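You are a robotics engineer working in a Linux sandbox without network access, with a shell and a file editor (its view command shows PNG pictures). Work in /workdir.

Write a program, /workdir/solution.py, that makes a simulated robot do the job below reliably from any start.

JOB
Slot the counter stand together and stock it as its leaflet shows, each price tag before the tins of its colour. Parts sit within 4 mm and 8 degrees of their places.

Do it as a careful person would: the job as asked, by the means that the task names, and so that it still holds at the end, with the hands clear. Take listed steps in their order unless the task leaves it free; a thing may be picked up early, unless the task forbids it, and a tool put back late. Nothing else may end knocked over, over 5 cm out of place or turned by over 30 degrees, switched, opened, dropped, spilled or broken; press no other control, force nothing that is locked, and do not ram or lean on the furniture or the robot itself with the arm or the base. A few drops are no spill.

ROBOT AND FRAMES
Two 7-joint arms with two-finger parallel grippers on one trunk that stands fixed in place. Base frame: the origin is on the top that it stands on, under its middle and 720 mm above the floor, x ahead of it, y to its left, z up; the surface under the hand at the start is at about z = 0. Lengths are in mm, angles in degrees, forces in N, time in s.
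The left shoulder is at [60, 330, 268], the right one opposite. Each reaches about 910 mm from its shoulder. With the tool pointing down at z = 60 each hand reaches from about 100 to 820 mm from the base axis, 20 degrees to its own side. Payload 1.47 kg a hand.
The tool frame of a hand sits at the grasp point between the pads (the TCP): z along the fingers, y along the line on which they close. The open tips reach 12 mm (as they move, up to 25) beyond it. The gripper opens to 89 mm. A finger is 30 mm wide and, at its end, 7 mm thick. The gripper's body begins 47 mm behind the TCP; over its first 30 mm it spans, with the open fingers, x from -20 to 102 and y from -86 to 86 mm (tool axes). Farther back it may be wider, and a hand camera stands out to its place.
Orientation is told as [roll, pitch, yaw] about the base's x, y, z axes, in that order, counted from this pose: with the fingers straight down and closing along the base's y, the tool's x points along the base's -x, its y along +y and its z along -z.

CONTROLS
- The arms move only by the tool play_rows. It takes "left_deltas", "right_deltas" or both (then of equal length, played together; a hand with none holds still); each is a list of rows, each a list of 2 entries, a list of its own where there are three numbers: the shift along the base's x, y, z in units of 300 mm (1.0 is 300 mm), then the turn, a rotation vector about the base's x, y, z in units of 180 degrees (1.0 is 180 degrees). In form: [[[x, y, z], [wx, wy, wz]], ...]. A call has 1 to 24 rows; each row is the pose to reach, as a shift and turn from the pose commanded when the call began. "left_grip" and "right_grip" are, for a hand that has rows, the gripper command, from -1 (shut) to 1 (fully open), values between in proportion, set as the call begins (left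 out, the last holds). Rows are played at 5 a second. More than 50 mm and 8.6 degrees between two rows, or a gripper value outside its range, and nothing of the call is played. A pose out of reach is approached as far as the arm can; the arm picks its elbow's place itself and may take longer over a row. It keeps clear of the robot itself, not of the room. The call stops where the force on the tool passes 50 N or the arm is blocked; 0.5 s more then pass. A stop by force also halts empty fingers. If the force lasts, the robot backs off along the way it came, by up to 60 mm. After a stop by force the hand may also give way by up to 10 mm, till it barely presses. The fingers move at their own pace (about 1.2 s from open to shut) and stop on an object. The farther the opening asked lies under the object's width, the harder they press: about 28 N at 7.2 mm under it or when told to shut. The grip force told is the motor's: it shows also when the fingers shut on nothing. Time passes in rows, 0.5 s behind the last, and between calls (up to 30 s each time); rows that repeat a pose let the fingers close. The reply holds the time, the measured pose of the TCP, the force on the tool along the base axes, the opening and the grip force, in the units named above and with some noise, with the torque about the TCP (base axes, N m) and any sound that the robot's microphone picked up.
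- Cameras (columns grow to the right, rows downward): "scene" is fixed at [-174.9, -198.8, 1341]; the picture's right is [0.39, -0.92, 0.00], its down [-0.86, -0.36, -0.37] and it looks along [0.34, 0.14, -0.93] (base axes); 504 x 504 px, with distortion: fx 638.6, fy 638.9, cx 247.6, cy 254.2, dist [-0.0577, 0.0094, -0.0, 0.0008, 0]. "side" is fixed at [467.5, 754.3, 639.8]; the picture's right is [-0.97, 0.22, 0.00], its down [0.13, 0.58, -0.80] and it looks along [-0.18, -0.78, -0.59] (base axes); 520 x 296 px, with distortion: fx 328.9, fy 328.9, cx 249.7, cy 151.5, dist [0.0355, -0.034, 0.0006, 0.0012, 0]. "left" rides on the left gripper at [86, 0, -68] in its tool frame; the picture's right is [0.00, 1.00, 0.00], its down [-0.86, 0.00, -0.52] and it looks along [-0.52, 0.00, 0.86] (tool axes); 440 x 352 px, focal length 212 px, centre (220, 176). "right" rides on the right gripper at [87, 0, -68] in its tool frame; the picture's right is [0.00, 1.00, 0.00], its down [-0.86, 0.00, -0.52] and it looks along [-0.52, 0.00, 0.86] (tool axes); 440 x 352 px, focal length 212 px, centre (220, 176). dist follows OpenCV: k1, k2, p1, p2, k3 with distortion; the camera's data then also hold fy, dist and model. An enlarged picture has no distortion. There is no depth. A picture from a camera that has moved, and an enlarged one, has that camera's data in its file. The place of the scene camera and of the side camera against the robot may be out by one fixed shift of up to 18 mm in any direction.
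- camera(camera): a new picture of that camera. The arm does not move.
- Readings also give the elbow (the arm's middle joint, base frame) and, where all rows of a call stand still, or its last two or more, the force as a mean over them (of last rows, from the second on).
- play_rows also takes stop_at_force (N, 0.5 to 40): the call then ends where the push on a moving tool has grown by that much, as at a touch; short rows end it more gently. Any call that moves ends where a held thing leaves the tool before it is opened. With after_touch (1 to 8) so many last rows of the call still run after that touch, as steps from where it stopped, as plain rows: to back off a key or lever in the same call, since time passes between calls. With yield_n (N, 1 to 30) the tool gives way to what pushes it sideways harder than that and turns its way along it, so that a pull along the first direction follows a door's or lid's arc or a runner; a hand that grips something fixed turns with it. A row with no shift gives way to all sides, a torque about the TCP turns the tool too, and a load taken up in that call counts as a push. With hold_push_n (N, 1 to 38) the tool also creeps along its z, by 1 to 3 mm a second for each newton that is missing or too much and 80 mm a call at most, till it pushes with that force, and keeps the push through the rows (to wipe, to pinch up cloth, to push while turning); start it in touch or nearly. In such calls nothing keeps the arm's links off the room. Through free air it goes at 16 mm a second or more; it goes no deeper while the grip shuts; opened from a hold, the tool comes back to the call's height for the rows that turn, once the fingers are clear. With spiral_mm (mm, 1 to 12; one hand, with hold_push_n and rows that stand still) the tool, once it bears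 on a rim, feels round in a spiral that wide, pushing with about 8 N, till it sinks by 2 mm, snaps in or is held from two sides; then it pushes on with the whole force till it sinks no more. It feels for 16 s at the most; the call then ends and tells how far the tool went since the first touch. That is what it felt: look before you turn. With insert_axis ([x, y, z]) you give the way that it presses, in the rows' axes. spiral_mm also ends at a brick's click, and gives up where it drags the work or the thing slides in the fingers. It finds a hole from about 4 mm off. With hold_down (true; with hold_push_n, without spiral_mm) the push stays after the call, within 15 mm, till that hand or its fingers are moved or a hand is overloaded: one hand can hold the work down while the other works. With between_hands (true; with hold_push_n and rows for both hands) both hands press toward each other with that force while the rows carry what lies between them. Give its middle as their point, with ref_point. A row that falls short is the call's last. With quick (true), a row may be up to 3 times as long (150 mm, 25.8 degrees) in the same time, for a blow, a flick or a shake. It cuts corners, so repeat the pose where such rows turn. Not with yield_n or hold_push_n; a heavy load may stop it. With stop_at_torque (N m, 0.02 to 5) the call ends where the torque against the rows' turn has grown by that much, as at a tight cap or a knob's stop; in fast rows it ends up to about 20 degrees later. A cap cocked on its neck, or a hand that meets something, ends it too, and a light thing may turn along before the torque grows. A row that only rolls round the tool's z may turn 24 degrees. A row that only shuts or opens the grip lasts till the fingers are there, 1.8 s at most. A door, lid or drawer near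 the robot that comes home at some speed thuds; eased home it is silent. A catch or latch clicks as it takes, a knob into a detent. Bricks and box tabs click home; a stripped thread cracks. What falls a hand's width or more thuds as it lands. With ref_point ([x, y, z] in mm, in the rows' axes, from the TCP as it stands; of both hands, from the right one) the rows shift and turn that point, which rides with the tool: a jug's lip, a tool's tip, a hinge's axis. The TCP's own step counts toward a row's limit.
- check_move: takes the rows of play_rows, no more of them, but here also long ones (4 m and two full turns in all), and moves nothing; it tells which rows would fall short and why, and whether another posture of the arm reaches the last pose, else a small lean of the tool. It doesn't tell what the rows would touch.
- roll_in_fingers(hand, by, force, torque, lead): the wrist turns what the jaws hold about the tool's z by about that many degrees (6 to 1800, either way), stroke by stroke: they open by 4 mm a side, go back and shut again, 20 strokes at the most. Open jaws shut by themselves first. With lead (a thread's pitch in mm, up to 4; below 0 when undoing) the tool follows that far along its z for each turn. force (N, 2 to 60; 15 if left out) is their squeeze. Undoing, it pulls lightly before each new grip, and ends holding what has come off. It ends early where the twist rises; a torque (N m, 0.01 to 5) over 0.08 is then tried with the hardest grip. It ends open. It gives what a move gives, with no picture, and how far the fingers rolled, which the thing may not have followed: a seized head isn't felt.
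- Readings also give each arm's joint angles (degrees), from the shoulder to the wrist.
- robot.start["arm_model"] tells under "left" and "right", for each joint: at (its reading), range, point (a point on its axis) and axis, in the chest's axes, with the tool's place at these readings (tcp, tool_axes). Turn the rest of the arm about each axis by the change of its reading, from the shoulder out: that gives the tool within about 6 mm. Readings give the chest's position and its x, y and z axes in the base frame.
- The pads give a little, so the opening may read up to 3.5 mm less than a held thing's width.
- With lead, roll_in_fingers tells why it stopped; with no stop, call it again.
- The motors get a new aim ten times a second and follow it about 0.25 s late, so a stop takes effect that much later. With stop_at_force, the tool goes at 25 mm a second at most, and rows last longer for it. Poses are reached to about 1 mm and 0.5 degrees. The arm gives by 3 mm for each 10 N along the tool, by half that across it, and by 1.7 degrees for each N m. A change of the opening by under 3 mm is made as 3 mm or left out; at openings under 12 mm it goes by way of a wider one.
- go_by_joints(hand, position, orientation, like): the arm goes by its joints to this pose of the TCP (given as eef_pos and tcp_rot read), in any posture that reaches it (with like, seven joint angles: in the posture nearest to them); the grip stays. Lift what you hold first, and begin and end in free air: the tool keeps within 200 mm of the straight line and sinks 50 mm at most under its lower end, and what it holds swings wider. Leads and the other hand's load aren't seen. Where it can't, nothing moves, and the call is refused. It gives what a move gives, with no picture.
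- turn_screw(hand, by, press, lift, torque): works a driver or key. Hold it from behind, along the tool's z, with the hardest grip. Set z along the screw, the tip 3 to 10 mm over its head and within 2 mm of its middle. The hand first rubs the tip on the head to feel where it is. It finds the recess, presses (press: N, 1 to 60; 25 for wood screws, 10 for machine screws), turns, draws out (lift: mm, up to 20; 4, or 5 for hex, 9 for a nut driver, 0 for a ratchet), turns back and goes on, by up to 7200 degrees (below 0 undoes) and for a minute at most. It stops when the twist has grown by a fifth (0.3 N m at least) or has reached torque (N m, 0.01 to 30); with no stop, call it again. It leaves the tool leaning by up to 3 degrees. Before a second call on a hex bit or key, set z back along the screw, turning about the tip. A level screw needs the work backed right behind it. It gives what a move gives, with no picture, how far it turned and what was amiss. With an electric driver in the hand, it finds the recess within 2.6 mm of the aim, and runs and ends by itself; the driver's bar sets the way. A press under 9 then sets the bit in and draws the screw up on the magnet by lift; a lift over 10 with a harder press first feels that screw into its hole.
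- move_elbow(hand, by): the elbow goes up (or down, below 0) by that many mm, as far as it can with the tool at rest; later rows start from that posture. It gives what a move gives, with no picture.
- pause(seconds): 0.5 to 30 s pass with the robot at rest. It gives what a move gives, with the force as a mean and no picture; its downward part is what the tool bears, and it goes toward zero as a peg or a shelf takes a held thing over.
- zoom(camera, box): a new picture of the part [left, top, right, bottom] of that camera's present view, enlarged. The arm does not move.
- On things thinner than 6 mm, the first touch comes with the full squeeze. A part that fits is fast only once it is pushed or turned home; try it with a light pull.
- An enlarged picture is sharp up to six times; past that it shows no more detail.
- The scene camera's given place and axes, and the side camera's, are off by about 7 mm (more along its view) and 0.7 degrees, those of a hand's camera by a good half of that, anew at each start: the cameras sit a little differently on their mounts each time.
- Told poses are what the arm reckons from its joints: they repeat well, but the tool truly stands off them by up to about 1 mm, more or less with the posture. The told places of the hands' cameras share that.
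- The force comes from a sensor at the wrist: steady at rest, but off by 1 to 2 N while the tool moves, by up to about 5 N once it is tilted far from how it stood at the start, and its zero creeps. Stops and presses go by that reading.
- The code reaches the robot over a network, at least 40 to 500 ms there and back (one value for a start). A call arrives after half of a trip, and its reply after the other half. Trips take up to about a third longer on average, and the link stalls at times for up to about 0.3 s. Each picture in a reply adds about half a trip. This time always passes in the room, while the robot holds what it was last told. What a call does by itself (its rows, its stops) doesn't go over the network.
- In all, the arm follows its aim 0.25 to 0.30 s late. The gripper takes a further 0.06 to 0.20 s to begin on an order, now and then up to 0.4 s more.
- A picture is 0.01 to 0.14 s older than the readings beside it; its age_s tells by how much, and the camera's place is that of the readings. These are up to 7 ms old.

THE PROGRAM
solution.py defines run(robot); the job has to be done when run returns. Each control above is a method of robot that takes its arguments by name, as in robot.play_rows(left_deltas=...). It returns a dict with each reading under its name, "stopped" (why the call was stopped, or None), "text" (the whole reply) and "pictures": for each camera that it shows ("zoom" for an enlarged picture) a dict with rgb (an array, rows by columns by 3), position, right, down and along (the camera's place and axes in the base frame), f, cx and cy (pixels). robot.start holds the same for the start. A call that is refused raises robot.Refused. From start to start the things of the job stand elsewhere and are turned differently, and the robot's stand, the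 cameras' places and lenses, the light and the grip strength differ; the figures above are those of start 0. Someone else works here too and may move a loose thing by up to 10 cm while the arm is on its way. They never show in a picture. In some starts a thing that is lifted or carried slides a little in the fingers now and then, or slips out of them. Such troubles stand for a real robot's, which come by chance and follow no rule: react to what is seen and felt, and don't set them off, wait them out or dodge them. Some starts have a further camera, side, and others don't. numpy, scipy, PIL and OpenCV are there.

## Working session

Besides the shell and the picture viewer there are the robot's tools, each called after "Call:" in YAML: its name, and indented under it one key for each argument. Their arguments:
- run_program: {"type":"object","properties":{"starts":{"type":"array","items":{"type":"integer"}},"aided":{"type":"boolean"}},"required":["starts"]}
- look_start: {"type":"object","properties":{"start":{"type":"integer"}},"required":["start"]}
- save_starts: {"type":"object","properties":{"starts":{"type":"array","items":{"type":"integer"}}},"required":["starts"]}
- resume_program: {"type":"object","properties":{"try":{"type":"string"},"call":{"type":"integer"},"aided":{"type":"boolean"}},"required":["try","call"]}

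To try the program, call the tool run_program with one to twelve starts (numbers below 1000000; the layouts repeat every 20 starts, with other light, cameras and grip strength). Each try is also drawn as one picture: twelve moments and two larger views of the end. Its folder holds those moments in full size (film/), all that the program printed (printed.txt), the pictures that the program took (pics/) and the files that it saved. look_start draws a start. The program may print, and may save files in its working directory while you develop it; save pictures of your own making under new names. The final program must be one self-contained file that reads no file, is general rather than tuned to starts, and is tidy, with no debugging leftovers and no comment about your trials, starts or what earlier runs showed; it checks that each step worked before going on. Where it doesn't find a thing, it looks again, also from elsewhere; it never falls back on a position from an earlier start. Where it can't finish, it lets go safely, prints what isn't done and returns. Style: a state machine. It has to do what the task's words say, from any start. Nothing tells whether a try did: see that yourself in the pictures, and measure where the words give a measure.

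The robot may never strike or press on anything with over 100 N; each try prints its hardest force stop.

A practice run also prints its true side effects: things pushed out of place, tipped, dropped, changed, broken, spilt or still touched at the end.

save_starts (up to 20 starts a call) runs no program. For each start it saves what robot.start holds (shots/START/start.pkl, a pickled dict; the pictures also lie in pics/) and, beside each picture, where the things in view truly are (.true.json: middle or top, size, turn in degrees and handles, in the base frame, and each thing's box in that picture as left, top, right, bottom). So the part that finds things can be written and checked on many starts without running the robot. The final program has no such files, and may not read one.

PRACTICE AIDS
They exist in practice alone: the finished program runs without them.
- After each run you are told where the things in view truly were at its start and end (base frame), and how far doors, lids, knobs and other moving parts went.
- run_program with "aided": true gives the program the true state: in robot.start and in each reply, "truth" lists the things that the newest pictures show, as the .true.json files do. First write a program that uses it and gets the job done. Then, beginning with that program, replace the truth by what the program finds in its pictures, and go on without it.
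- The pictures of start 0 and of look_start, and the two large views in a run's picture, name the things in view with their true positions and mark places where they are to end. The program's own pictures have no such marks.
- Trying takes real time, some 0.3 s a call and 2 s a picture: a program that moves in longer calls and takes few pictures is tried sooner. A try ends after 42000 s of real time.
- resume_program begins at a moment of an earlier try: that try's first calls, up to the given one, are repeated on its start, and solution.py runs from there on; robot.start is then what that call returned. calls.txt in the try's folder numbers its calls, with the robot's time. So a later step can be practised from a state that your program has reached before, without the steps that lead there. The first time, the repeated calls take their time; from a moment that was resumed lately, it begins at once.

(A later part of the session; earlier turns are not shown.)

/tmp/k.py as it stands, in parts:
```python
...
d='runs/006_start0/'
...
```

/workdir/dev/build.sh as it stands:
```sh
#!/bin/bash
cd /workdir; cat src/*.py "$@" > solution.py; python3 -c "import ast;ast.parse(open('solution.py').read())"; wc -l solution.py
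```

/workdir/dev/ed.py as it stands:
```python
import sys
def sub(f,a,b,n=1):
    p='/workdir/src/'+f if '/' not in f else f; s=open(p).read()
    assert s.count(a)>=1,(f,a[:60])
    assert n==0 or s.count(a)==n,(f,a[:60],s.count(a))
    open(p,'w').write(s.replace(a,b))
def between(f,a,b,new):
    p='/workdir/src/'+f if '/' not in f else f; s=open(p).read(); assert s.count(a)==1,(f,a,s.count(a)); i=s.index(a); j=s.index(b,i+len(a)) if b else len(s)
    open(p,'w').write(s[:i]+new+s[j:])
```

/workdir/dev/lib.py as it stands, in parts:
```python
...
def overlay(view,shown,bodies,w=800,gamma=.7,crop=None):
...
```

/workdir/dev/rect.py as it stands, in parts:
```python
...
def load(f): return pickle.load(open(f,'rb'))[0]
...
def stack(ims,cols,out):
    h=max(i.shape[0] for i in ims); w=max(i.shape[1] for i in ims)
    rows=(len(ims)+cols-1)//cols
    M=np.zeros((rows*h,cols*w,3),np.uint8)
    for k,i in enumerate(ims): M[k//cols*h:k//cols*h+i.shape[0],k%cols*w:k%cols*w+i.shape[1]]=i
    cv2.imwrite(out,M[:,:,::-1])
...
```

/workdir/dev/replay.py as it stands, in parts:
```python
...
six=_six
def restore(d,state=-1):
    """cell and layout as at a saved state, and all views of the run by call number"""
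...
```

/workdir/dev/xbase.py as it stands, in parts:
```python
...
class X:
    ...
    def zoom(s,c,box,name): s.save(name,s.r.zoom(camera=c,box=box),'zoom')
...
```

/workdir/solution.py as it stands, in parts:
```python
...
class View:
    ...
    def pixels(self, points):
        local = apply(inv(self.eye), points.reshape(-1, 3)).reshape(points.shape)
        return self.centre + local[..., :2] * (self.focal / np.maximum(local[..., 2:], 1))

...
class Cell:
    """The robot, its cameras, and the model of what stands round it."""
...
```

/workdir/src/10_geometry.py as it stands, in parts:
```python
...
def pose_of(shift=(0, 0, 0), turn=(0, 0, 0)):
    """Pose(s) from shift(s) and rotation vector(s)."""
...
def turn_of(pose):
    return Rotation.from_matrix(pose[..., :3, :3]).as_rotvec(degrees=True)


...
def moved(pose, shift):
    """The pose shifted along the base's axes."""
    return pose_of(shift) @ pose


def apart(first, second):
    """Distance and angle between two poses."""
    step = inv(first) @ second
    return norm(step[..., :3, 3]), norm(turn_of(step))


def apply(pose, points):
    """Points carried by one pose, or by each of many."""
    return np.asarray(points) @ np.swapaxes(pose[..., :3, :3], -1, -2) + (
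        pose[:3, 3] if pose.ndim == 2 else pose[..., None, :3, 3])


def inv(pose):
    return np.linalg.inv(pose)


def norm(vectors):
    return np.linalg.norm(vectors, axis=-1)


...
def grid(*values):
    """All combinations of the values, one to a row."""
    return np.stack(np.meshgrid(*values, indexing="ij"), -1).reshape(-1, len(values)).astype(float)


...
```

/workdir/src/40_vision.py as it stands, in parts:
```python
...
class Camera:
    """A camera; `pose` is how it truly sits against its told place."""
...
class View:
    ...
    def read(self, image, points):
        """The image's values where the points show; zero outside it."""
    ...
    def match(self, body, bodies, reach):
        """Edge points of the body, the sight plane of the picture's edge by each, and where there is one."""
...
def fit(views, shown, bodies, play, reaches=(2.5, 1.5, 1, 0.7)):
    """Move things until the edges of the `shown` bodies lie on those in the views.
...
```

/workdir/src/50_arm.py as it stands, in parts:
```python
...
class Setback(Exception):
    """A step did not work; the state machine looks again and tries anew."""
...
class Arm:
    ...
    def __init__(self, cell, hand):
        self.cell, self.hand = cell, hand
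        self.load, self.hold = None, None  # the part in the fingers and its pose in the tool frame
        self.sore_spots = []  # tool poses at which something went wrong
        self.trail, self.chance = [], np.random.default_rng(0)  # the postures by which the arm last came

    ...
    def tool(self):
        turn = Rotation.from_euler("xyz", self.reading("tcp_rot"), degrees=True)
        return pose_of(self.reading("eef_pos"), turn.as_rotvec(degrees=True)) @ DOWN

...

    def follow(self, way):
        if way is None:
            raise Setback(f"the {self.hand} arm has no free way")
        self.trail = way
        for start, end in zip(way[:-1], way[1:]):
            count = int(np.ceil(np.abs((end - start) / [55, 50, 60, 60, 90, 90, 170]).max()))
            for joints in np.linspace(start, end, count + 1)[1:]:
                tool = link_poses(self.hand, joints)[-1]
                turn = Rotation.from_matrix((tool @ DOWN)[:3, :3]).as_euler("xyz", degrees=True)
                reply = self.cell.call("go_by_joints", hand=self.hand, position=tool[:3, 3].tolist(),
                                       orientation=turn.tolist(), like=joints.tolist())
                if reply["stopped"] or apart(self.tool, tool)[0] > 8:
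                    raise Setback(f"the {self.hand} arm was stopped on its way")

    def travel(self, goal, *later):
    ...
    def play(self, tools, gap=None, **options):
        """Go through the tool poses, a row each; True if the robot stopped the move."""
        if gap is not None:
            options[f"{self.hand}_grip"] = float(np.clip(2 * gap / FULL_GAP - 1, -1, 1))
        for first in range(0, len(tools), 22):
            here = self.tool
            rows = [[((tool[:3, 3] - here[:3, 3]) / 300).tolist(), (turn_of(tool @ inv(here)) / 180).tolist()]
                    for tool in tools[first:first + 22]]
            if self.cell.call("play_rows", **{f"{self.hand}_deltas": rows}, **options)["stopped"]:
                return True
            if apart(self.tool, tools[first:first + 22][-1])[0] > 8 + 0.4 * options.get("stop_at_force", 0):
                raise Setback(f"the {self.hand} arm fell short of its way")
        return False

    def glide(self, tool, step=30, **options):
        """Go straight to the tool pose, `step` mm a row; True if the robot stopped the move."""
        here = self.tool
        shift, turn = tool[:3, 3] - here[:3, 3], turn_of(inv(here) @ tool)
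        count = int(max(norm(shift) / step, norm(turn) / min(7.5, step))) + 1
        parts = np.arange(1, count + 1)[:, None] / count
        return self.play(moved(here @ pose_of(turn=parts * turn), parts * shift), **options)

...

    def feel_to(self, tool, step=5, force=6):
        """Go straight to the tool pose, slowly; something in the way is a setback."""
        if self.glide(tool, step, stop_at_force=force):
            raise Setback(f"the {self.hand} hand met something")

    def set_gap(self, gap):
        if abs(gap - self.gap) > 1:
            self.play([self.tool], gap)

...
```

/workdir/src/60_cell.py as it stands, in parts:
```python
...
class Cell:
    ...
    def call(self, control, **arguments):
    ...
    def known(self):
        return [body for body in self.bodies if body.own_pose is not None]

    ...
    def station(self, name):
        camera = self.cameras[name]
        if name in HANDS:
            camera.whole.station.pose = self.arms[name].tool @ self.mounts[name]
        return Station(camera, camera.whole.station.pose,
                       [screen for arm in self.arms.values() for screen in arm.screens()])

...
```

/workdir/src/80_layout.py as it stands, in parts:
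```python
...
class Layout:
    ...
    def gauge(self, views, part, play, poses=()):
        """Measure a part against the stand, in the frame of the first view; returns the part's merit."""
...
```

```bash
cd /workdir && cat > /tmp/p1.py <<'EOF'
exec(open('/workdir/dev/replay.py').read())
ims=[]
for s,ks in ((35,(194,196)),(39,(206,207))):
    cell,lay,V=restore('runs/015_start23',s)
    for k in ks: ims.append(overlay(V[k],lay.boards[:3],cell.known(),760))
stack(ims,2,'my/m.png')
EOF
python3 /tmp/p1.py
```

```text
(no output)
```

View /workdir/my/m.png

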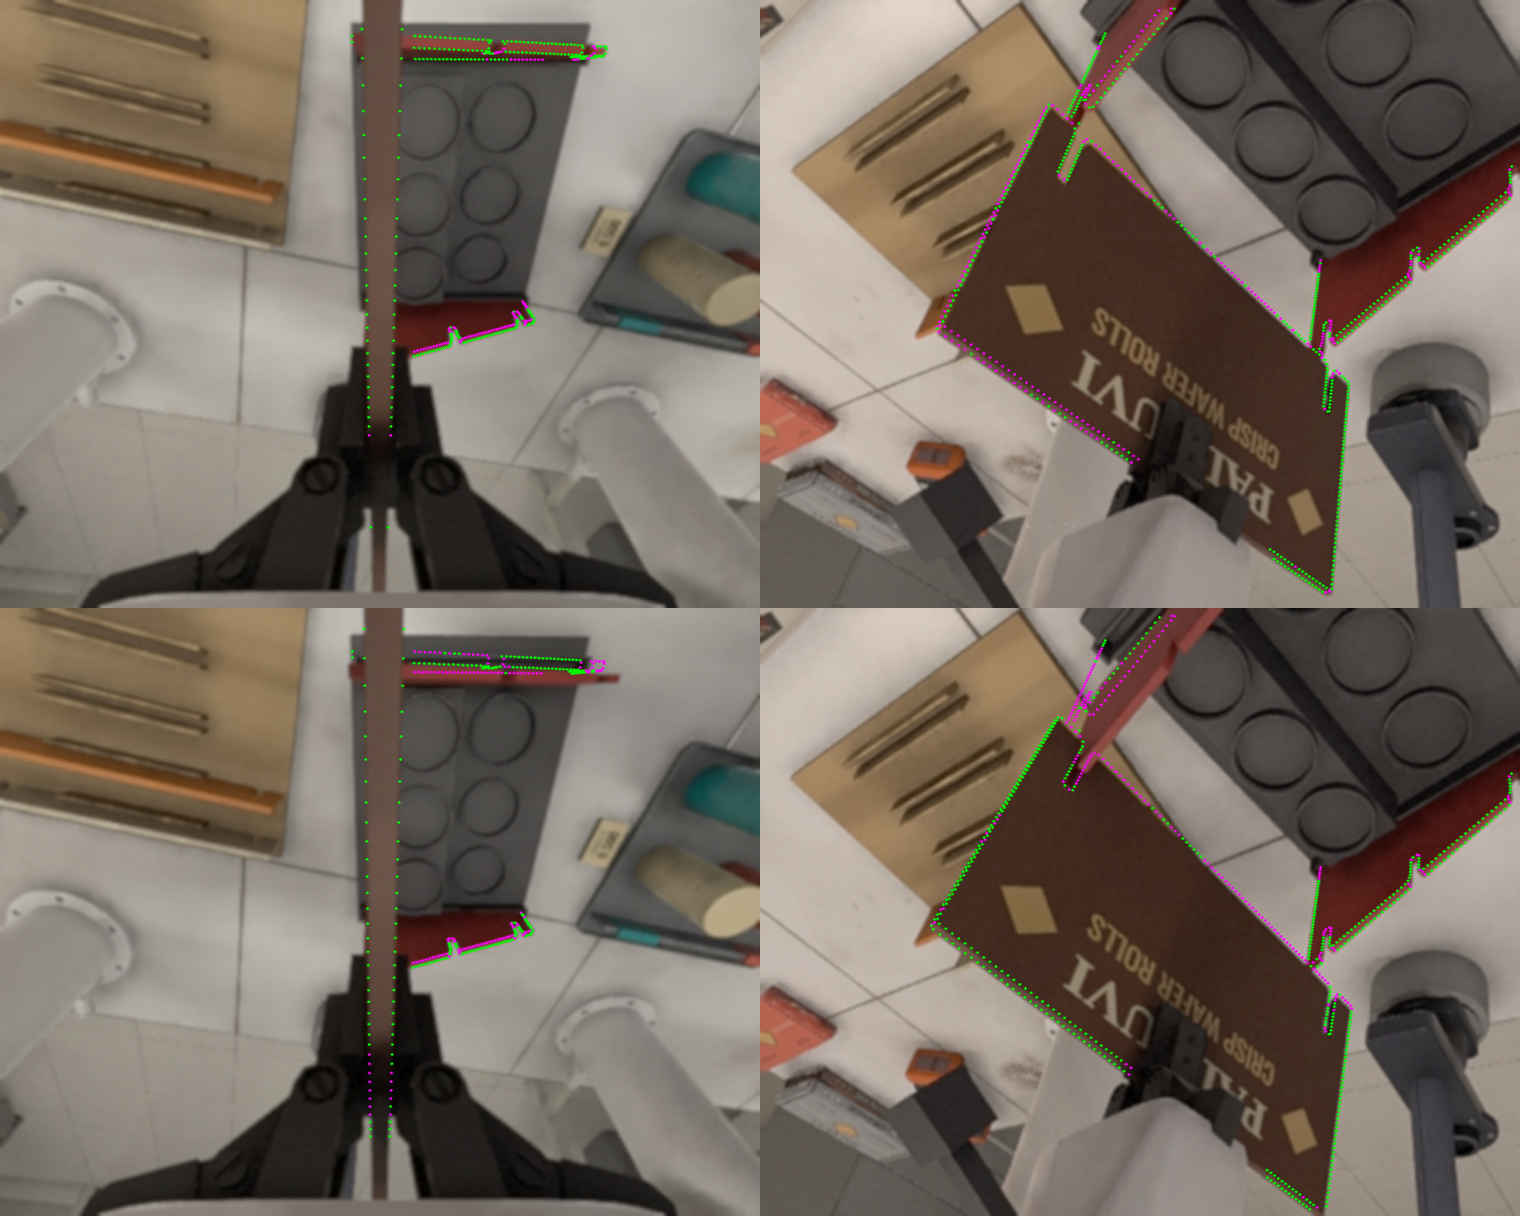

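```bash
cd /workdir && cat > /tmp/p2.py <<'EOF'
exec(open('/workdir/dev/replay.py').read())
cell,lay,V=restore('runs/015_start23',35)
vs=[V[194],V[196]]; h=lay.boards[0]
print([six(inv(lay.foot.pose)@b.pose) for b in lay.boards[:3]])
s0=vs[1].station.pose
print(lay.gauge(vs,h,np.array([5,2,5,.5,3,.5])))
print(six(inv(lay.foot.pose)@h.pose),six(inv(s0)@vs[1].station.pose),six(lay.foot.pose))
ims=[]
for v in vs[1:]:
    for x in (-105,105):
        ims.append(overlay(v,lay.boards[:3]+[lay.foot],cell.known(),600,crop=apply(lay.foot.pose,grid((x-25,x+25),(40,90),(60,170)))))
ims.append(overlay(vs[0],lay.boards[:3]+[lay.foot],cell.known(),600,crop=apply(lay.foot.pose,grid((-125,-85),(-90,90),(0,120)))))
stack(ims,3,'my/m.png')
for b in lay.boards[1:3]:
    fit(vs,[b],cell.known(),{b:np.array([2,2,1,2,1,1.])}); print(six(inv(lay.foot.pose)@b.pose), apply(inv(lay.foot.pose)@b.pose,[66,0,29]))
EOF
python3 /tmp/p2.py
```

```text
[array([ -3.13,  66.47, 212.01,   0.18,   0.04,   0.02]), array([105.26,   0.03,  69.59,   0.18,  -0.1 ,  89.94]), array([-105.2 ,   -0.04,   68.88,    0.25,    0.01,   89.91])]
0.6204473160657111
[ -3.14  66.51 211.98   0.16   0.03  -0.  ] [-0.61  0.01  0.35  0.26  0.06  0.13] [296.45 -33.81  -1.48   0.02  -0.04  12.64]
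[105.35  -0.24  69.65  -0.06   0.24  89.96] [105.37  65.89  98.37]
[-105.48   -0.27   68.46    0.64   -0.48   89.67] [-104.77   65.48   98.02]
```

View /workdir/my/m.png

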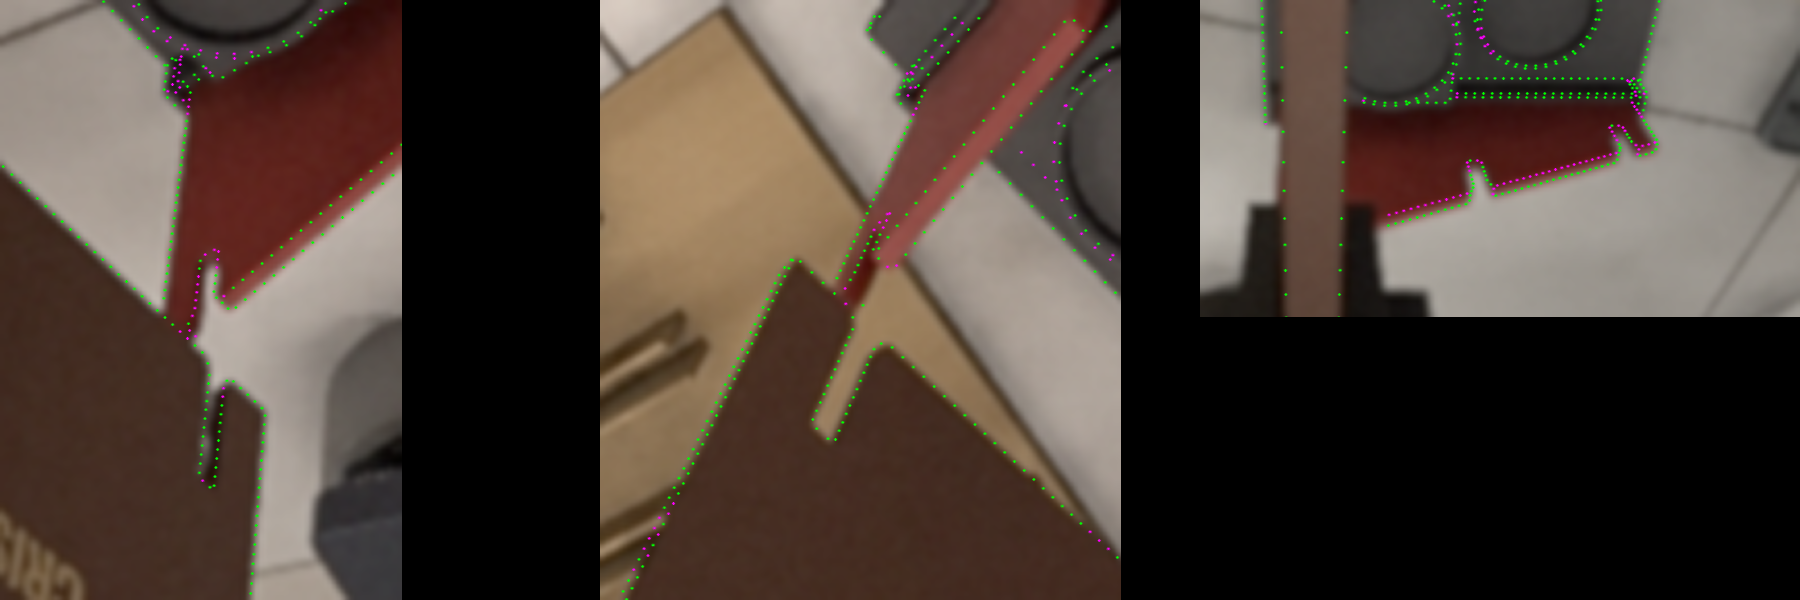

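```bash
cd /workdir && sed -n '197,202p' runs/015_start23/calls.txt | cut -c1-200; cp solution.py my/solution_main.py; cat > /tmp/x1.py <<'EOF'

def run(robot):
    import pickle
    cell = Cell(robot); arm = cell.arms['left']; out=[]
    v=cell.cameras['right'].whole
    def pic():
        px=v.pixels(np.array([[180.,8,105]]))[0]; px=np.clip(px,[37,30],[403,322])
        r=robot.zoom(camera='right',box=[float(px[0]-36.7),float(px[1]-29.4),float(px[0]+36.7),float(px[1]+29.4)]); out.append(r['pictures']['zoom']['rgb'])
    pic()
    for i,(dx,dy,dz) in enumerate([(-0.1,-0.4,-4)]+[(0,0,-4)]*4+[(0,0,-2)]*6):
        n=int(-dz/2)
        r=robot.play_rows(left_deltas=[[[dx/300*(k+1)/n,dy/300*(k+1)/n,dz/300*(k+1)/n],[0,0,0]] for k in range(n)],stop_at_force=15)
        print(r['left_eef_pos'],r['left_tcp_rot'],r['left_ft_force'],r['left_ft_torque'],bool(r['stopped']))
        pic()
    pickle.dump(out,open('o.pkl','wb'))
EOF
dev/build.sh /tmp/x1.py
```

```text
197 344.1 s play_rows
198 345.0 s play_rows
199 345.8 s play_rows
200 350.7 s play_rows
201 354.0 s play_rows
202 355.9 s play_rows
2186 solution.py
```

Call:
resume_program:
  try: "015_start23"
  call: 199

```text
start 23: the program crashed; ended at 346 s after 0 calls; force stops 0; side effects: stand header is still touched; picture: runs/016_start23/film.png
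truly, at the start (base frame, mm): stand foot middle [295.0, -32.0, 27.0], turned 13.0 degrees; sloping side board middle [315.0, 240.0, 65.0], turned -90.0 degrees; sloping side board middle [359.0, 240.0, 65.0], turned -90.0 degrees; low front board middle [227.0, 240.0, 28.0], turned -90.0 degrees; middle board middle [271.0, 240.0, 32.0], turned -90.0 degrees; header board middle [403.0, 240.0, 86.0], turned -90.0 degrees; strawberry price tag middle [220.0, -406.0, 26.0], turned -90.0 degrees; strawberry wafer tin middle [287.0, -330.0, 52.0], turned -90.0 degrees; strawberry wafer tin middle [362.0, -406.0, 52.0], turned -90.0 degrees; pandan price tag middle [220.0, -254.0, 26.0], turned -90.0 degrees; pandan wafer tin middle [287.0, -406.0, 52.0], turned -90.0 degrees; pandan wafer tin middle [362.0, -254.0, 52.0], turned -90.0 degrees; vanilla price tag middle [295.0, -188.0, 5.0], turned -178.0 degrees; vanilla wafer tin middle [287.0, -254.0, 52.0], turned -90.0 degrees; vanilla wafer tin middle [362.0, -330.0, 52.0], turned -90.0 degrees; counter stand leaflet middle [583.0, 174.0, 133.0], turned -89.0 degrees
truly, at the end (base frame, mm): stand foot middle [296.0, -33.0, 27.0], turned 13.0 degrees; sloping side board middle [193.0, -56.0, 69.0], turned 102.0 degrees; sloping side board middle [399.0, -11.0, 69.0], turned 103.0 degrees; low front board middle [227.0, 240.0, 28.0], turned -90.0 degrees; middle board middle [271.0, 240.0, 32.0], turned -90.0 degrees; header board middle [282.0, 31.0, 203.0], turned 13.0 degrees; strawberry price tag middle [220.0, -406.0, 26.0], turned -90.0 degrees; strawberry wafer tin middle [287.0, -330.0, 52.0], turned -90.0 degrees; strawberry wafer tin middle [362.0, -406.0, 52.0], turned -90.0 degrees; pandan price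 tag middle [220.0, -254.0, 26.0], turned -90.0 degrees; pandan wafer tin middle [287.0, -406.0, 52.0], turned -90.0 degrees; pandan wafer tin middle [362.0, -254.0, 52.0], turned -90.0 degrees; vanilla price tag middle [295.0, -188.0, 5.0], turned -178.0 degrees; vanilla wafer tin middle [287.0, -254.0, 52.0], turned -90.0 degrees; vanilla wafer tin middle [362.0, -330.0, 52.0], turned -90.0 degrees; board rack middle [315.0, 240.0, 13.0], turned -90.0 degrees
truly, parts that move: cardboard liner flap turns from 0 (shut) to 93 (open) degrees: 93 at the start, 93 to 93 on the way, 93 at the end
Traceback (most recent call last):
  File "solution.py", line 2175, in run
    cell = Cell(robot); arm = cell.arms['left']; out=[]
  File "solution.py", line 1145, in __init__
    self.mounts = {hand: inv(arm.tool) @ self.cameras[hand].whole.eye for hand, arm in self.arms.items()}
                                         ~~~~~~~~~~~~^^^^^^
KeyError: 'left'
```

```bash
cd /workdir && python3 - <<'EOF'
s=open('/tmp/x1.py').read()
s=s.replace("cell = Cell(robot); arm = cell.arms['left']; out=[]","out=[]").replace("v=cell.cameras['right'].whole","v=Camera('right',robot.camera(camera='right')['pictures']['right']).whole")
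open('/tmp/x1.py','w').write(s)
EOF
dev/build.sh /tmp/x1.py
```

```text
2186 solution.py
```

Call:
resume_program:
  try: "015_start23"
  call: 199

```text
start 23: the program ran to its end; ended at 359 s after 24 calls; force stops 0; side effects: stand header is still touched; picture: runs/017_start23/film.png
truly, at the start (base frame, mm): stand foot middle [295.0, -32.0, 27.0], turned 13.0 degrees; sloping side board middle [315.0, 240.0, 65.0], turned -90.0 degrees; sloping side board middle [359.0, 240.0, 65.0], turned -90.0 degrees; low front board middle [227.0, 240.0, 28.0], turned -90.0 degrees; middle board middle [271.0, 240.0, 32.0], turned -90.0 degrees; header board middle [403.0, 240.0, 86.0], turned -90.0 degrees; strawberry price tag middle [220.0, -406.0, 26.0], turned -90.0 degrees; strawberry wafer tin middle [287.0, -330.0, 52.0], turned -90.0 degrees; strawberry wafer tin middle [362.0, -406.0, 52.0], turned -90.0 degrees; pandan price tag middle [220.0, -254.0, 26.0], turned -90.0 degrees; pandan wafer tin middle [287.0, -406.0, 52.0], turned -90.0 degrees; pandan wafer tin middle [362.0, -254.0, 52.0], turned -90.0 degrees; vanilla price tag middle [295.0, -188.0, 5.0], turned -178.0 degrees; vanilla wafer tin middle [287.0, -254.0, 52.0], turned -90.0 degrees; vanilla wafer tin middle [362.0, -330.0, 52.0], turned -90.0 degrees; counter stand leaflet middle [583.0, 174.0, 133.0], turned -89.0 degrees
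truly, at the end (base frame, mm): stand foot middle [296.0, -33.0, 27.0], turned 13.0 degrees; sloping side board middle [193.0, -56.0, 69.0], turned 103.0 degrees; sloping side board middle [399.0, -10.0, 69.0], turned 103.0 degrees; low front board middle [227.0, 240.0, 28.0], turned -90.0 degrees; middle board middle [271.0, 240.0, 32.0], turned -90.0 degrees; header board middle [282.0, 30.0, 171.0], turned 13.0 degrees; strawberry price tag middle [220.0, -406.0, 26.0], turned -90.0 degrees; strawberry wafer tin middle [287.0, -330.0, 52.0], turned -90.0 degrees; strawberry wafer tin middle [362.0, -406.0, 52.0], turned -90.0 degrees; pandan price tag middle [220.0, -254.0, 26.0], turned -90.0 degrees; pandan wafer tin middle [287.0, -406.0, 52.0], turned -90.0 degrees; pandan wafer tin middle [362.0, -254.0, 52.0], turned -90.0 degrees; vanilla price tag middle [295.0, -188.0, 5.0], turned -178.0 degrees; vanilla wafer tin middle [287.0, -254.0, 52.0], turned -90.0 degrees; vanilla wafer tin middle [362.0, -330.0, 52.0], turned -90.0 degrees; board rack middle [315.0, 240.0, 13.0], turned -90.0 degrees
[285.8, 30.3, 261.6] [-0.1, -0.1, -167.4] [0.1, -0.1, -1.3] [0.01, 0.02, 0.01] False
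[285.3, 31.2, 258.1] [-0.1, -0.1, -167.4] [0.5, -0.6, -1.3] [0.09, 0.08, 0.01] False
[285.7, 31.2, 254.9] [0.0, 0.0, -167.3] [1.5, -0.4, 0.2] [0.05, 0.08, 0.05] False
[284.9, 30.9, 250.2] [0.0, 0.0, -167.3] [0.0, -0.3, -1.0] [-0.09, -0.03, -0.03] False
[285.3, 30.7, 246.1] [0.0, 0.0, -167.3] [1.0, -0.2, -0.5] [0.03, -0.06, 0.01] False
[285.2, 30.9, 244.8] [0.0, 0.0, -167.3] [0.7, -0.6, -2.0] [-0.05, 0.03, 0.06] False
[285.5, 30.7, 242.3] [0.1, 0.0, -167.3] [0.5, -0.4, -0.4] [-0.03, 0.0, 0.02] False
[285.5, 30.6, 240.1] [0.0, -0.1, -167.3] [0.8, -1.1, -1.1] [0.0, 0.09, -0.05] False
[285.8, 30.6, 238.4] [0.0, 0.0, -167.3] [1.0, -0.4, -1.4] [-0.03, 0.07, 0.01] False
[285.4, 30.8, 236.3] [0.0, 0.0, -167.3] [0.3, -0.7, -1.1] [-0.06, -0.01, -0.05] False
[285.2, 30.8, 234.3] [0.0, 0.0, -167.3] [0.3, -0.5, 0.2] [0.11, 0.01, 0.03] False
```

```bash
cd /workdir && python3 - <<'EOF'
import pickle
C=pickle.load(open('runs/015_start23/calls.pkl','rb'))
rows=C[200][1]['left_deltas']; print(len(rows),[round(300*x,2) for x in rows[-1][0]],[round(180*x,2) for x in rows[-1][1]]); print(C[200][2]['stopped'])
s=open('/tmp/x1.py').read()
i=s.index("    for i,(dx"); 
s=s[:i].replace("    pic()\n","")+f'''    for rows in ({rows},):
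        r=robot.play_rows(left_deltas=rows,stop_at_force=6)
        print(r['left_eef_pos'],r['left_tcp_rot'],r['left_ft_force'],r['left_ft_torque'],r['stopped'])
        pic()
    pickle.dump(out,open('o.pkl','wb'))
'''
open('/tmp/x2.py','w').write(s)
EOF
dev/build.sh /tmp/x2.py
```

```text
22 [-0.16, -0.31, -43.15] [-0.09, -0.04, -0.01]
stopped in row 21 (left hand): the force on the tool changed by as much as was asked; the commanded pose now lies on the row's line, as far along as the tool got
2184 solution.py
```

Call:
resume_program:
  try: "015_start23"
  call: 199

```text
start 23: the program ran to its end; ended at 351 s after 3 calls; force stops 0; side effects: stand header is still touched; picture: runs/018_start23/film.png
truly, at the start (base frame, mm): stand foot middle [295.0, -32.0, 27.0], turned 13.0 degrees; sloping side board middle [315.0, 240.0, 65.0], turned -90.0 degrees; sloping side board middle [359.0, 240.0, 65.0], turned -90.0 degrees; low front board middle [227.0, 240.0, 28.0], turned -90.0 degrees; middle board middle [271.0, 240.0, 32.0], turned -90.0 degrees; header board middle [403.0, 240.0, 86.0], turned -90.0 degrees; strawberry price tag middle [220.0, -406.0, 26.0], turned -90.0 degrees; strawberry wafer tin middle [287.0, -330.0, 52.0], turned -90.0 degrees; strawberry wafer tin middle [362.0, -406.0, 52.0], turned -90.0 degrees; pandan price tag middle [220.0, -254.0, 26.0], turned -90.0 degrees; pandan wafer tin middle [287.0, -406.0, 52.0], turned -90.0 degrees; pandan wafer tin middle [362.0, -254.0, 52.0], turned -90.0 degrees; vanilla price tag middle [295.0, -188.0, 5.0], turned -178.0 degrees; vanilla wafer tin middle [287.0, -254.0, 52.0], turned -90.0 degrees; vanilla wafer tin middle [362.0, -330.0, 52.0],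 turned -90.0 degrees; counter stand leaflet middle [583.0, 174.0, 133.0], turned -89.0 degrees
truly, at the end (base frame, mm): stand foot middle [296.0, -33.0, 27.0], turned 13.0 degrees; sloping side board middle [193.0, -57.0, 69.0], turned 103.0 degrees; sloping side board middle [398.0, -11.0, 69.0], turned 103.0 degrees; low front board middle [227.0, 240.0, 28.0], turned -90.0 degrees; middle board middle [271.0, 240.0, 32.0], turned -90.0 degrees; header board middle [281.0, 31.0, 159.0], turned 13.0 degrees; strawberry price tag middle [220.0, -406.0, 26.0], turned -90.0 degrees; strawberry wafer tin middle [287.0, -330.0, 52.0], turned -90.0 degrees; strawberry wafer tin middle [362.0, -406.0, 52.0], turned -90.0 degrees; pandan price tag middle [220.0, -254.0, 26.0], turned -90.0 degrees; pandan wafer tin middle [287.0, -406.0, 52.0], turned -90.0 degrees; pandan wafer tin middle [362.0, -254.0, 52.0], turned -90.0 degrees; vanilla price tag middle [295.0, -188.0, 5.0], turned -178.0 degrees; vanilla wafer tin middle [287.0, -254.0, 52.0], turned -90.0 degrees; vanilla wafer tin middle [362.0, -330.0, 52.0], turned -90.0 degrees; board rack middle [315.0, 240.0, 13.0], turned -90.0 degrees
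[284.8, 31.4, 222.4] [0.2, 0.0, -167.4] [0.7, 0.0, -0.9] [0.05, 0.03, 0.01] None
```

```bash
cd /workdir && cat > /tmp/x3.py <<'EOF'

def run(robot):
    import pickle
    out=[]
    for cam,P in (('right',[180.,8,105]),('right',[385.,54,105]),('left',[190.,-40,75]),('left',[395.,10,90])):
        v=Camera(cam,robot.camera(camera=cam)['pictures'][cam]).whole
        px=v.pixels(np.array([P]))[0]; px=np.clip(px,[50,40],[390,312])
        r=robot.zoom(camera=cam,box=[float(px[0]-50),float(px[1]-40),float(px[0]+50),float(px[1]+40)]); out.append(r['pictures']['zoom']['rgb'])
    cv2.imwrite('o.png',np.vstack([np.hstack(out[:2]),np.hstack(out[2:])])[...,::-1])
    r=robot.camera(camera='right')
    for t in r['truth']:
        if 'side' in t['name'] or 'header' in t['name']: print({k:v for k,v in t.items() if 'box' not in k})
EOF
dev/build.sh /tmp/x3.py
```

```text
2183 solution.py
```

Call:
resume_program:
  try: "015_start23"
  call: 200
  aided: true

```text
start 23: the program ran to its end; ended at 352 s after 9 calls; force stops 0; side effects: stand header is still touched; picture: runs/019_start23/film.png
truly, at the start (base frame, mm): stand foot middle [295.0, -32.0, 27.0], turned 13.0 degrees; sloping side board middle [315.0, 240.0, 65.0], turned -90.0 degrees; sloping side board middle [359.0, 240.0, 65.0], turned -90.0 degrees; low front board middle [227.0, 240.0, 28.0], turned -90.0 degrees; middle board middle [271.0, 240.0, 32.0], turned -90.0 degrees; header board middle [403.0, 240.0, 86.0], turned -90.0 degrees; strawberry price tag middle [220.0, -406.0, 26.0], turned -90.0 degrees; strawberry wafer tin middle [287.0, -330.0, 52.0], turned -90.0 degrees; strawberry wafer tin middle [362.0, -406.0, 52.0], turned -90.0 degrees; pandan price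 tag middle [220.0, -254.0, 26.0], turned -90.0 degrees; pandan wafer tin middle [287.0, -406.0, 52.0], turned -90.0 degrees; pandan wafer tin middle [362.0, -254.0, 52.0], turned -90.0 degrees; vanilla price tag middle [295.0, -188.0, 5.0], turned -178.0 degrees; vanilla wafer tin middle [287.0, -254.0, 52.0], turned -90.0 degrees; vanilla wafer tin middle [362.0, -330.0, 52.0], turned -90.0 degrees; counter stand leaflet middle [583.0, 174.0, 133.0], turned -89.0 degrees
truly, at the end (base frame, mm): stand foot middle [296.0, -34.0, 27.0], turned 13.0 degrees; sloping side board middle [195.0, -56.0, 69.0], turned 103.0 degrees; sloping side board middle [397.0, -11.0, 69.0], turned 103.0 degrees; low front board middle [227.0, 240.0, 28.0], turned -90.0 degrees; middle board middle [271.0, 240.0, 32.0], turned -90.0 degrees; header board middle [282.0, 30.0, 173.0], turned 12.0 degrees; strawberry price tag middle [220.0, -406.0, 26.0], turned -90.0 degrees; strawberry wafer tin middle [287.0, -330.0, 52.0], turned -90.0 degrees; strawberry wafer tin middle [362.0, -406.0, 52.0], turned -90.0 degrees; pandan price tag middle [220.0, -254.0, 26.0], turned -90.0 degrees; pandan wafer tin middle [287.0, -406.0, 52.0], turned -90.0 degrees; pandan wafer tin middle [362.0, -254.0, 52.0], turned -90.0 degrees; vanilla price tag middle [295.0, -188.0, 5.0], turned -178.0 degrees; vanilla wafer tin middle [287.0, -254.0, 52.0], turned -90.0 degrees; vanilla wafer tin middle [362.0, -330.0, 52.0], turned -90.0 degrees; board rack middle [315.0, 240.0, 13.0], turned -90.0 degrees
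{'name': 'sloping side board', 'centre': [195.0, -56.0, 69.0], 'size': [160.0, 5.0, 114.0], 'yaw': 103.0, 'tilt': 2, 'foot_top_z': [12.0, 126.0]}
{'name': 'sloping side board', 'centre': [397.0, -11.0, 69.0], 'size': [160.0, 5.0, 114.0], 'yaw': 103.0, 'tilt': 1, 'foot_top_z': [12.0, 126.0]}
{'name': 'header board', 'centre': [282.0, 30.0, 173.0], 'size': [250.0, 5.0, 155.0], 'yaw': 12.0, 'tilt': 2, 'foot_top_z': [92.0, 254.0]}
```

```bash
cd /workdir; python3 -c "
import cv2; im=cv2.imread('runs/019_start23/o.png'); cv2.imwrite('my/m.png',(255*(cv2.resize(im,(1000,800),interpolation=cv2.INTER_AREA)/255)**.6).astype('uint8'))"
```

```text
(no output)
```

View /workdir/my/m.png

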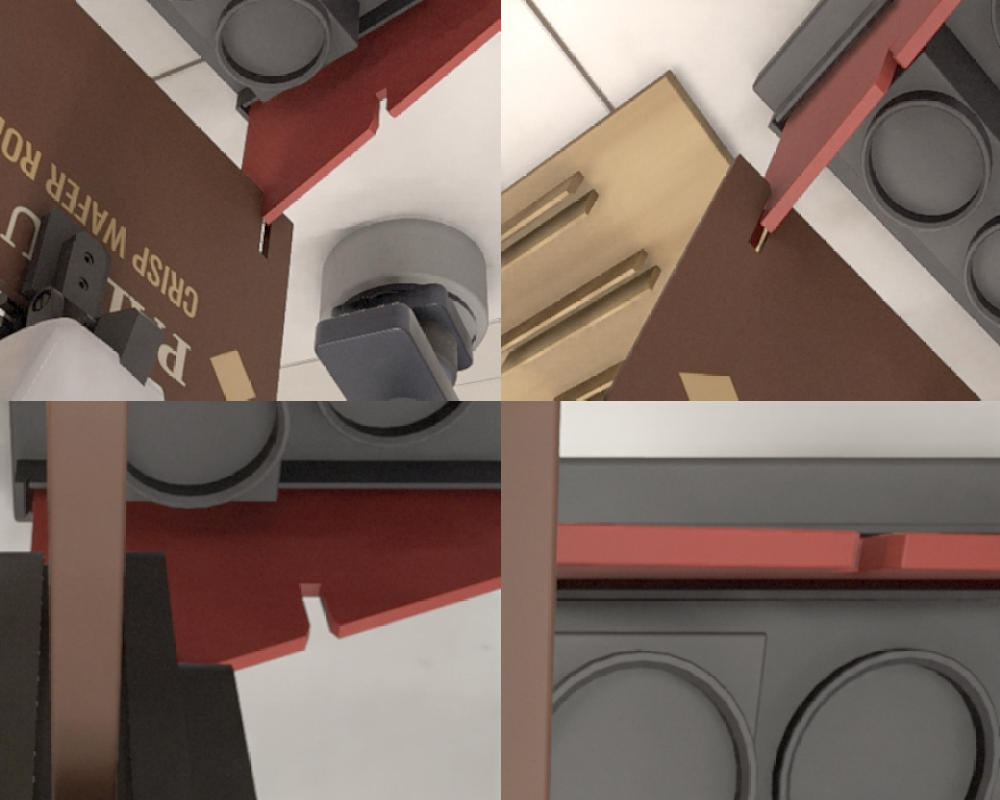

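```bash
cd /workdir && cat > /tmp/x4.py <<'EOF'

def run(robot):
    def go(dx,dy,dz,f=8):
        c,s=np.cos(np.radians(12.6)),np.sin(np.radians(12.6)); d=np.array([c*dx-s*dy,s*dx+c*dy,dz]); n=int(norm(d)/2)+1
        r=robot.play_rows(left_deltas=[[(d/300*(k+1)/n).tolist(),[0,0,0]] for k in range(n)],stop_at_force=f)
        print(r['left_eef_pos'],r['left_ft_force'],'STOP' if r['stopped'] else '')
    go(1.5,-4.4,0); go(0,0,-34); go(0,4,-4)
    for i in range(9): go(0,0,-3,15)
    go(0,0,30); go(0,0,35)
EOF
dev/build.sh /tmp/x4.py
```

```text
2180 solution.py
```

Call:
resume_program:
  try: "015_start23"
  call: 199

```text
start 23: the program ran to its end; ended at 370 s after 14 calls; force stops 0; side effects: stand header is still touched; picture: runs/020_start23/film.png
truly, at the start (base frame, mm): stand foot middle [295.0, -32.0, 27.0], turned 13.0 degrees; sloping side board middle [315.0, 240.0, 65.0], turned -90.0 degrees; sloping side board middle [359.0, 240.0, 65.0], turned -90.0 degrees; low front board middle [227.0, 240.0, 28.0], turned -90.0 degrees; middle board middle [271.0, 240.0, 32.0], turned -90.0 degrees; header board middle [403.0, 240.0, 86.0], turned -90.0 degrees; strawberry price tag middle [220.0, -406.0, 26.0], turned -90.0 degrees; strawberry wafer tin middle [287.0, -330.0, 52.0], turned -90.0 degrees; strawberry wafer tin middle [362.0, -406.0, 52.0], turned -90.0 degrees; pandan price tag middle [220.0, -254.0, 26.0], turned -90.0 degrees; pandan wafer tin middle [287.0, -406.0, 52.0], turned -90.0 degrees; pandan wafer tin middle [362.0, -254.0, 52.0], turned -90.0 degrees; vanilla price tag middle [295.0, -188.0, 5.0], turned -178.0 degrees; vanilla wafer tin middle [287.0, -254.0, 52.0], turned -90.0 degrees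; vanilla wafer tin middle [362.0, -330.0, 52.0], turned -90.0 degrees; counter stand leaflet middle [583.0, 174.0, 133.0], turned -89.0 degrees
truly, at the end (base frame, mm): stand foot middle [296.0, -33.0, 27.0], turned 13.0 degrees; sloping side board middle [194.0, -56.0, 69.0], turned 102.0 degrees; sloping side board middle [399.0, -8.0, 117.0], turned 102.0 degrees; low front board middle [227.0, 240.0, 28.0], turned -90.0 degrees; middle board middle [271.0, 240.0, 32.0], turned -90.0 degrees; header board middle [283.0, 30.0, 203.0], turned 13.0 degrees; strawberry price tag middle [220.0, -406.0, 26.0], turned -90.0 degrees; strawberry wafer tin middle [287.0, -330.0, 52.0], turned -90.0 degrees; strawberry wafer tin middle [362.0, -406.0, 52.0], turned -90.0 degrees; pandan price tag middle [220.0, -254.0, 26.0], turned -90.0 degrees; pandan wafer tin middle [287.0, -406.0, 52.0], turned -90.0 degrees; pandan wafer tin middle [362.0, -254.0, 52.0], turned -90.0 degrees; vanilla price tag middle [295.0, -188.0, 5.0], turned -178.0 degrees; vanilla wafer tin middle [287.0, -254.0, 52.0], turned -90.0 degrees; vanilla wafer tin middle [362.0, -330.0, 52.0], turned -90.0 degrees; board rack middle [315.0, 240.0, 13.0], turned -90.0 degrees
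[288.1, 27.4, 265.5] [0.4, 0.0, -1.3] 
[287.3, 27.1, 232.2] [0.0, -0.7, -0.5] 
[286.2, 30.6, 228.3] [0.5, -1.3, -0.8] 
[287.3, 31.1, 225.3] [-0.2, -0.3, -0.5] 
[286.9, 30.9, 222.1] [0.9, -1.1, -1.3] 
[287.7, 30.7, 221.2] [2.3, 0.0, 2.4] 
[286.8, 31.1, 217.6] [-0.1, 0.9, 3.0] 
[286.6, 31.4, 213.5] [1.2, 0.2, 0.4] 
[286.9, 31.5, 209.7] [0.5, 0.5, -1.1] 
[287.2, 31.5, 208.4] [1.7, 0.6, 1.8] 
[286.2, 31.5, 204.1] [1.4, 0.8, 0.7] 
[286.7, 31.3, 200.8] [-0.3, 0.6, -0.3] 
[286.3, 31.4, 232.0] [0.0, -0.3, -1.6] 
[286.6, 31.2, 266.0] [0.6, -0.2, -2.0]
```

```bash
cd /workdir && cat > /tmp/e4.py <<'EOF'
exec(open('/workdir/dev/ed.py').read())
sub('50_arm.py','''        self.trail, self.chance''','''        self.target = self.tool  # the pose last commanded, from which rows count
        self.trail, self.chance''')
sub('50_arm.py','''                if reply["stopped"] or apart(self.tool, tool)[0] > 8:
                    raise Setback(f"the {self.hand} arm was stopped on its way")
''','''                if not self.arrived(tool, reply):
                    raise Setback(f"the {self.hand} arm was stopped on its way")
''')
sub('50_arm.py','''    def follow(self, way):''','''    def arrived(self, tool, reply, slack=8):
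        there = not reply["stopped"] and apart(self.tool, tool)[0] < slack
        self.target = tool if there else self.tool
        return there

    def follow(self, way):''')
between('50_arm.py','''        for first in range(0, len(tools), 22):''','''    def feel_to(''','''        for first in range(0, len(tools), 22):
            some, here = tools[first:first + 22], self.target
            rows = np.stack([(some - here)[:, :3, 3] / 300, turn_of(some @ inv(here)) / 180], 1)
            reply = self.cell.call("play_rows", **{f"{self.hand}_deltas": rows.tolist()}, **options)
            if not self.arrived(some[-1], reply, 8 + 0.5 * options.get("stop_at_force", 0)):
                return True
        return False

    def glide(self, tool, step=30, **options):
        """Go straight to the tool pose, `step` mm a row; True if the move was stopped."""
        here = self.target
        shift, turn = tool[:3, 3] - here[:3, 3], turn_of(inv(here) @ tool)
        count = int(max(norm(shift) / step, norm(turn) / min(7.5, step))) + 1
        parts = np.arange(1, count + 1)[:, None] / count
        return self.play(moved(here @ pose_of(turn=parts * turn), parts * shift), **options)

''')
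sub('50_arm.py','True if the robot stopped the move','True if the move was stopped')
sub('50_arm.py','self.play([self.tool], gap)','self.play(self.target[None], gap)')
EOF
python3 /tmp/e4.py; python3 - <<'EOF'
import pickle,glob,re,collections
c=collections.Counter()
for f in glob.glob('/workdir/runs/01[2-5]*/calls.pkl'):
    for n,k,r in pickle.load(open(f,'rb')):
        s=r if isinstance(r,str) else r.get('stopped')
        if s: c[n,re.sub(r'\d+|left|right','#',s)]+=1
        if not isinstance(r,str):
            for l in r['text'].split('\n'):
                if not re.match(r'(time_s|left_|right_|chest)',l) and n!='zoom' and not(s and s in l): c['T',re.sub(r'[-\d.]+|left|right','#',l)[:200]]+=1
for k,v in c.most_common(): print(v,k)
EOF
```

```text
1016 ('T', "# joints allow a turn about the tool's z of: [#, #]")
87 ('play_rows', "stopped in row # (# hand): the force on the tool changed by as much as was asked; the commanded pose now lies on the row's line, as far along as the tool got")
1 ('go_by_joints', 'stopped (# hand): the held thing # the tool; the commanded pose is now the measured one')
1 ('T', 'heard: thud')
```

```bash
cd /workdir && cat > /tmp/p3.py <<'EOF'
exec(open('/workdir/dev/replay.py').read())
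cell,lay,V=restore('runs/015_start4',-1)
ks=sorted(V)[-8:]
ims=[overlay(V[k],[],cell.known(),560) for k in (ks[0],ks[3],ks[5])]
stack(ims,3,'my/m.png')
EOF
python3 /tmp/p3.py
```

```text
(no output)
```

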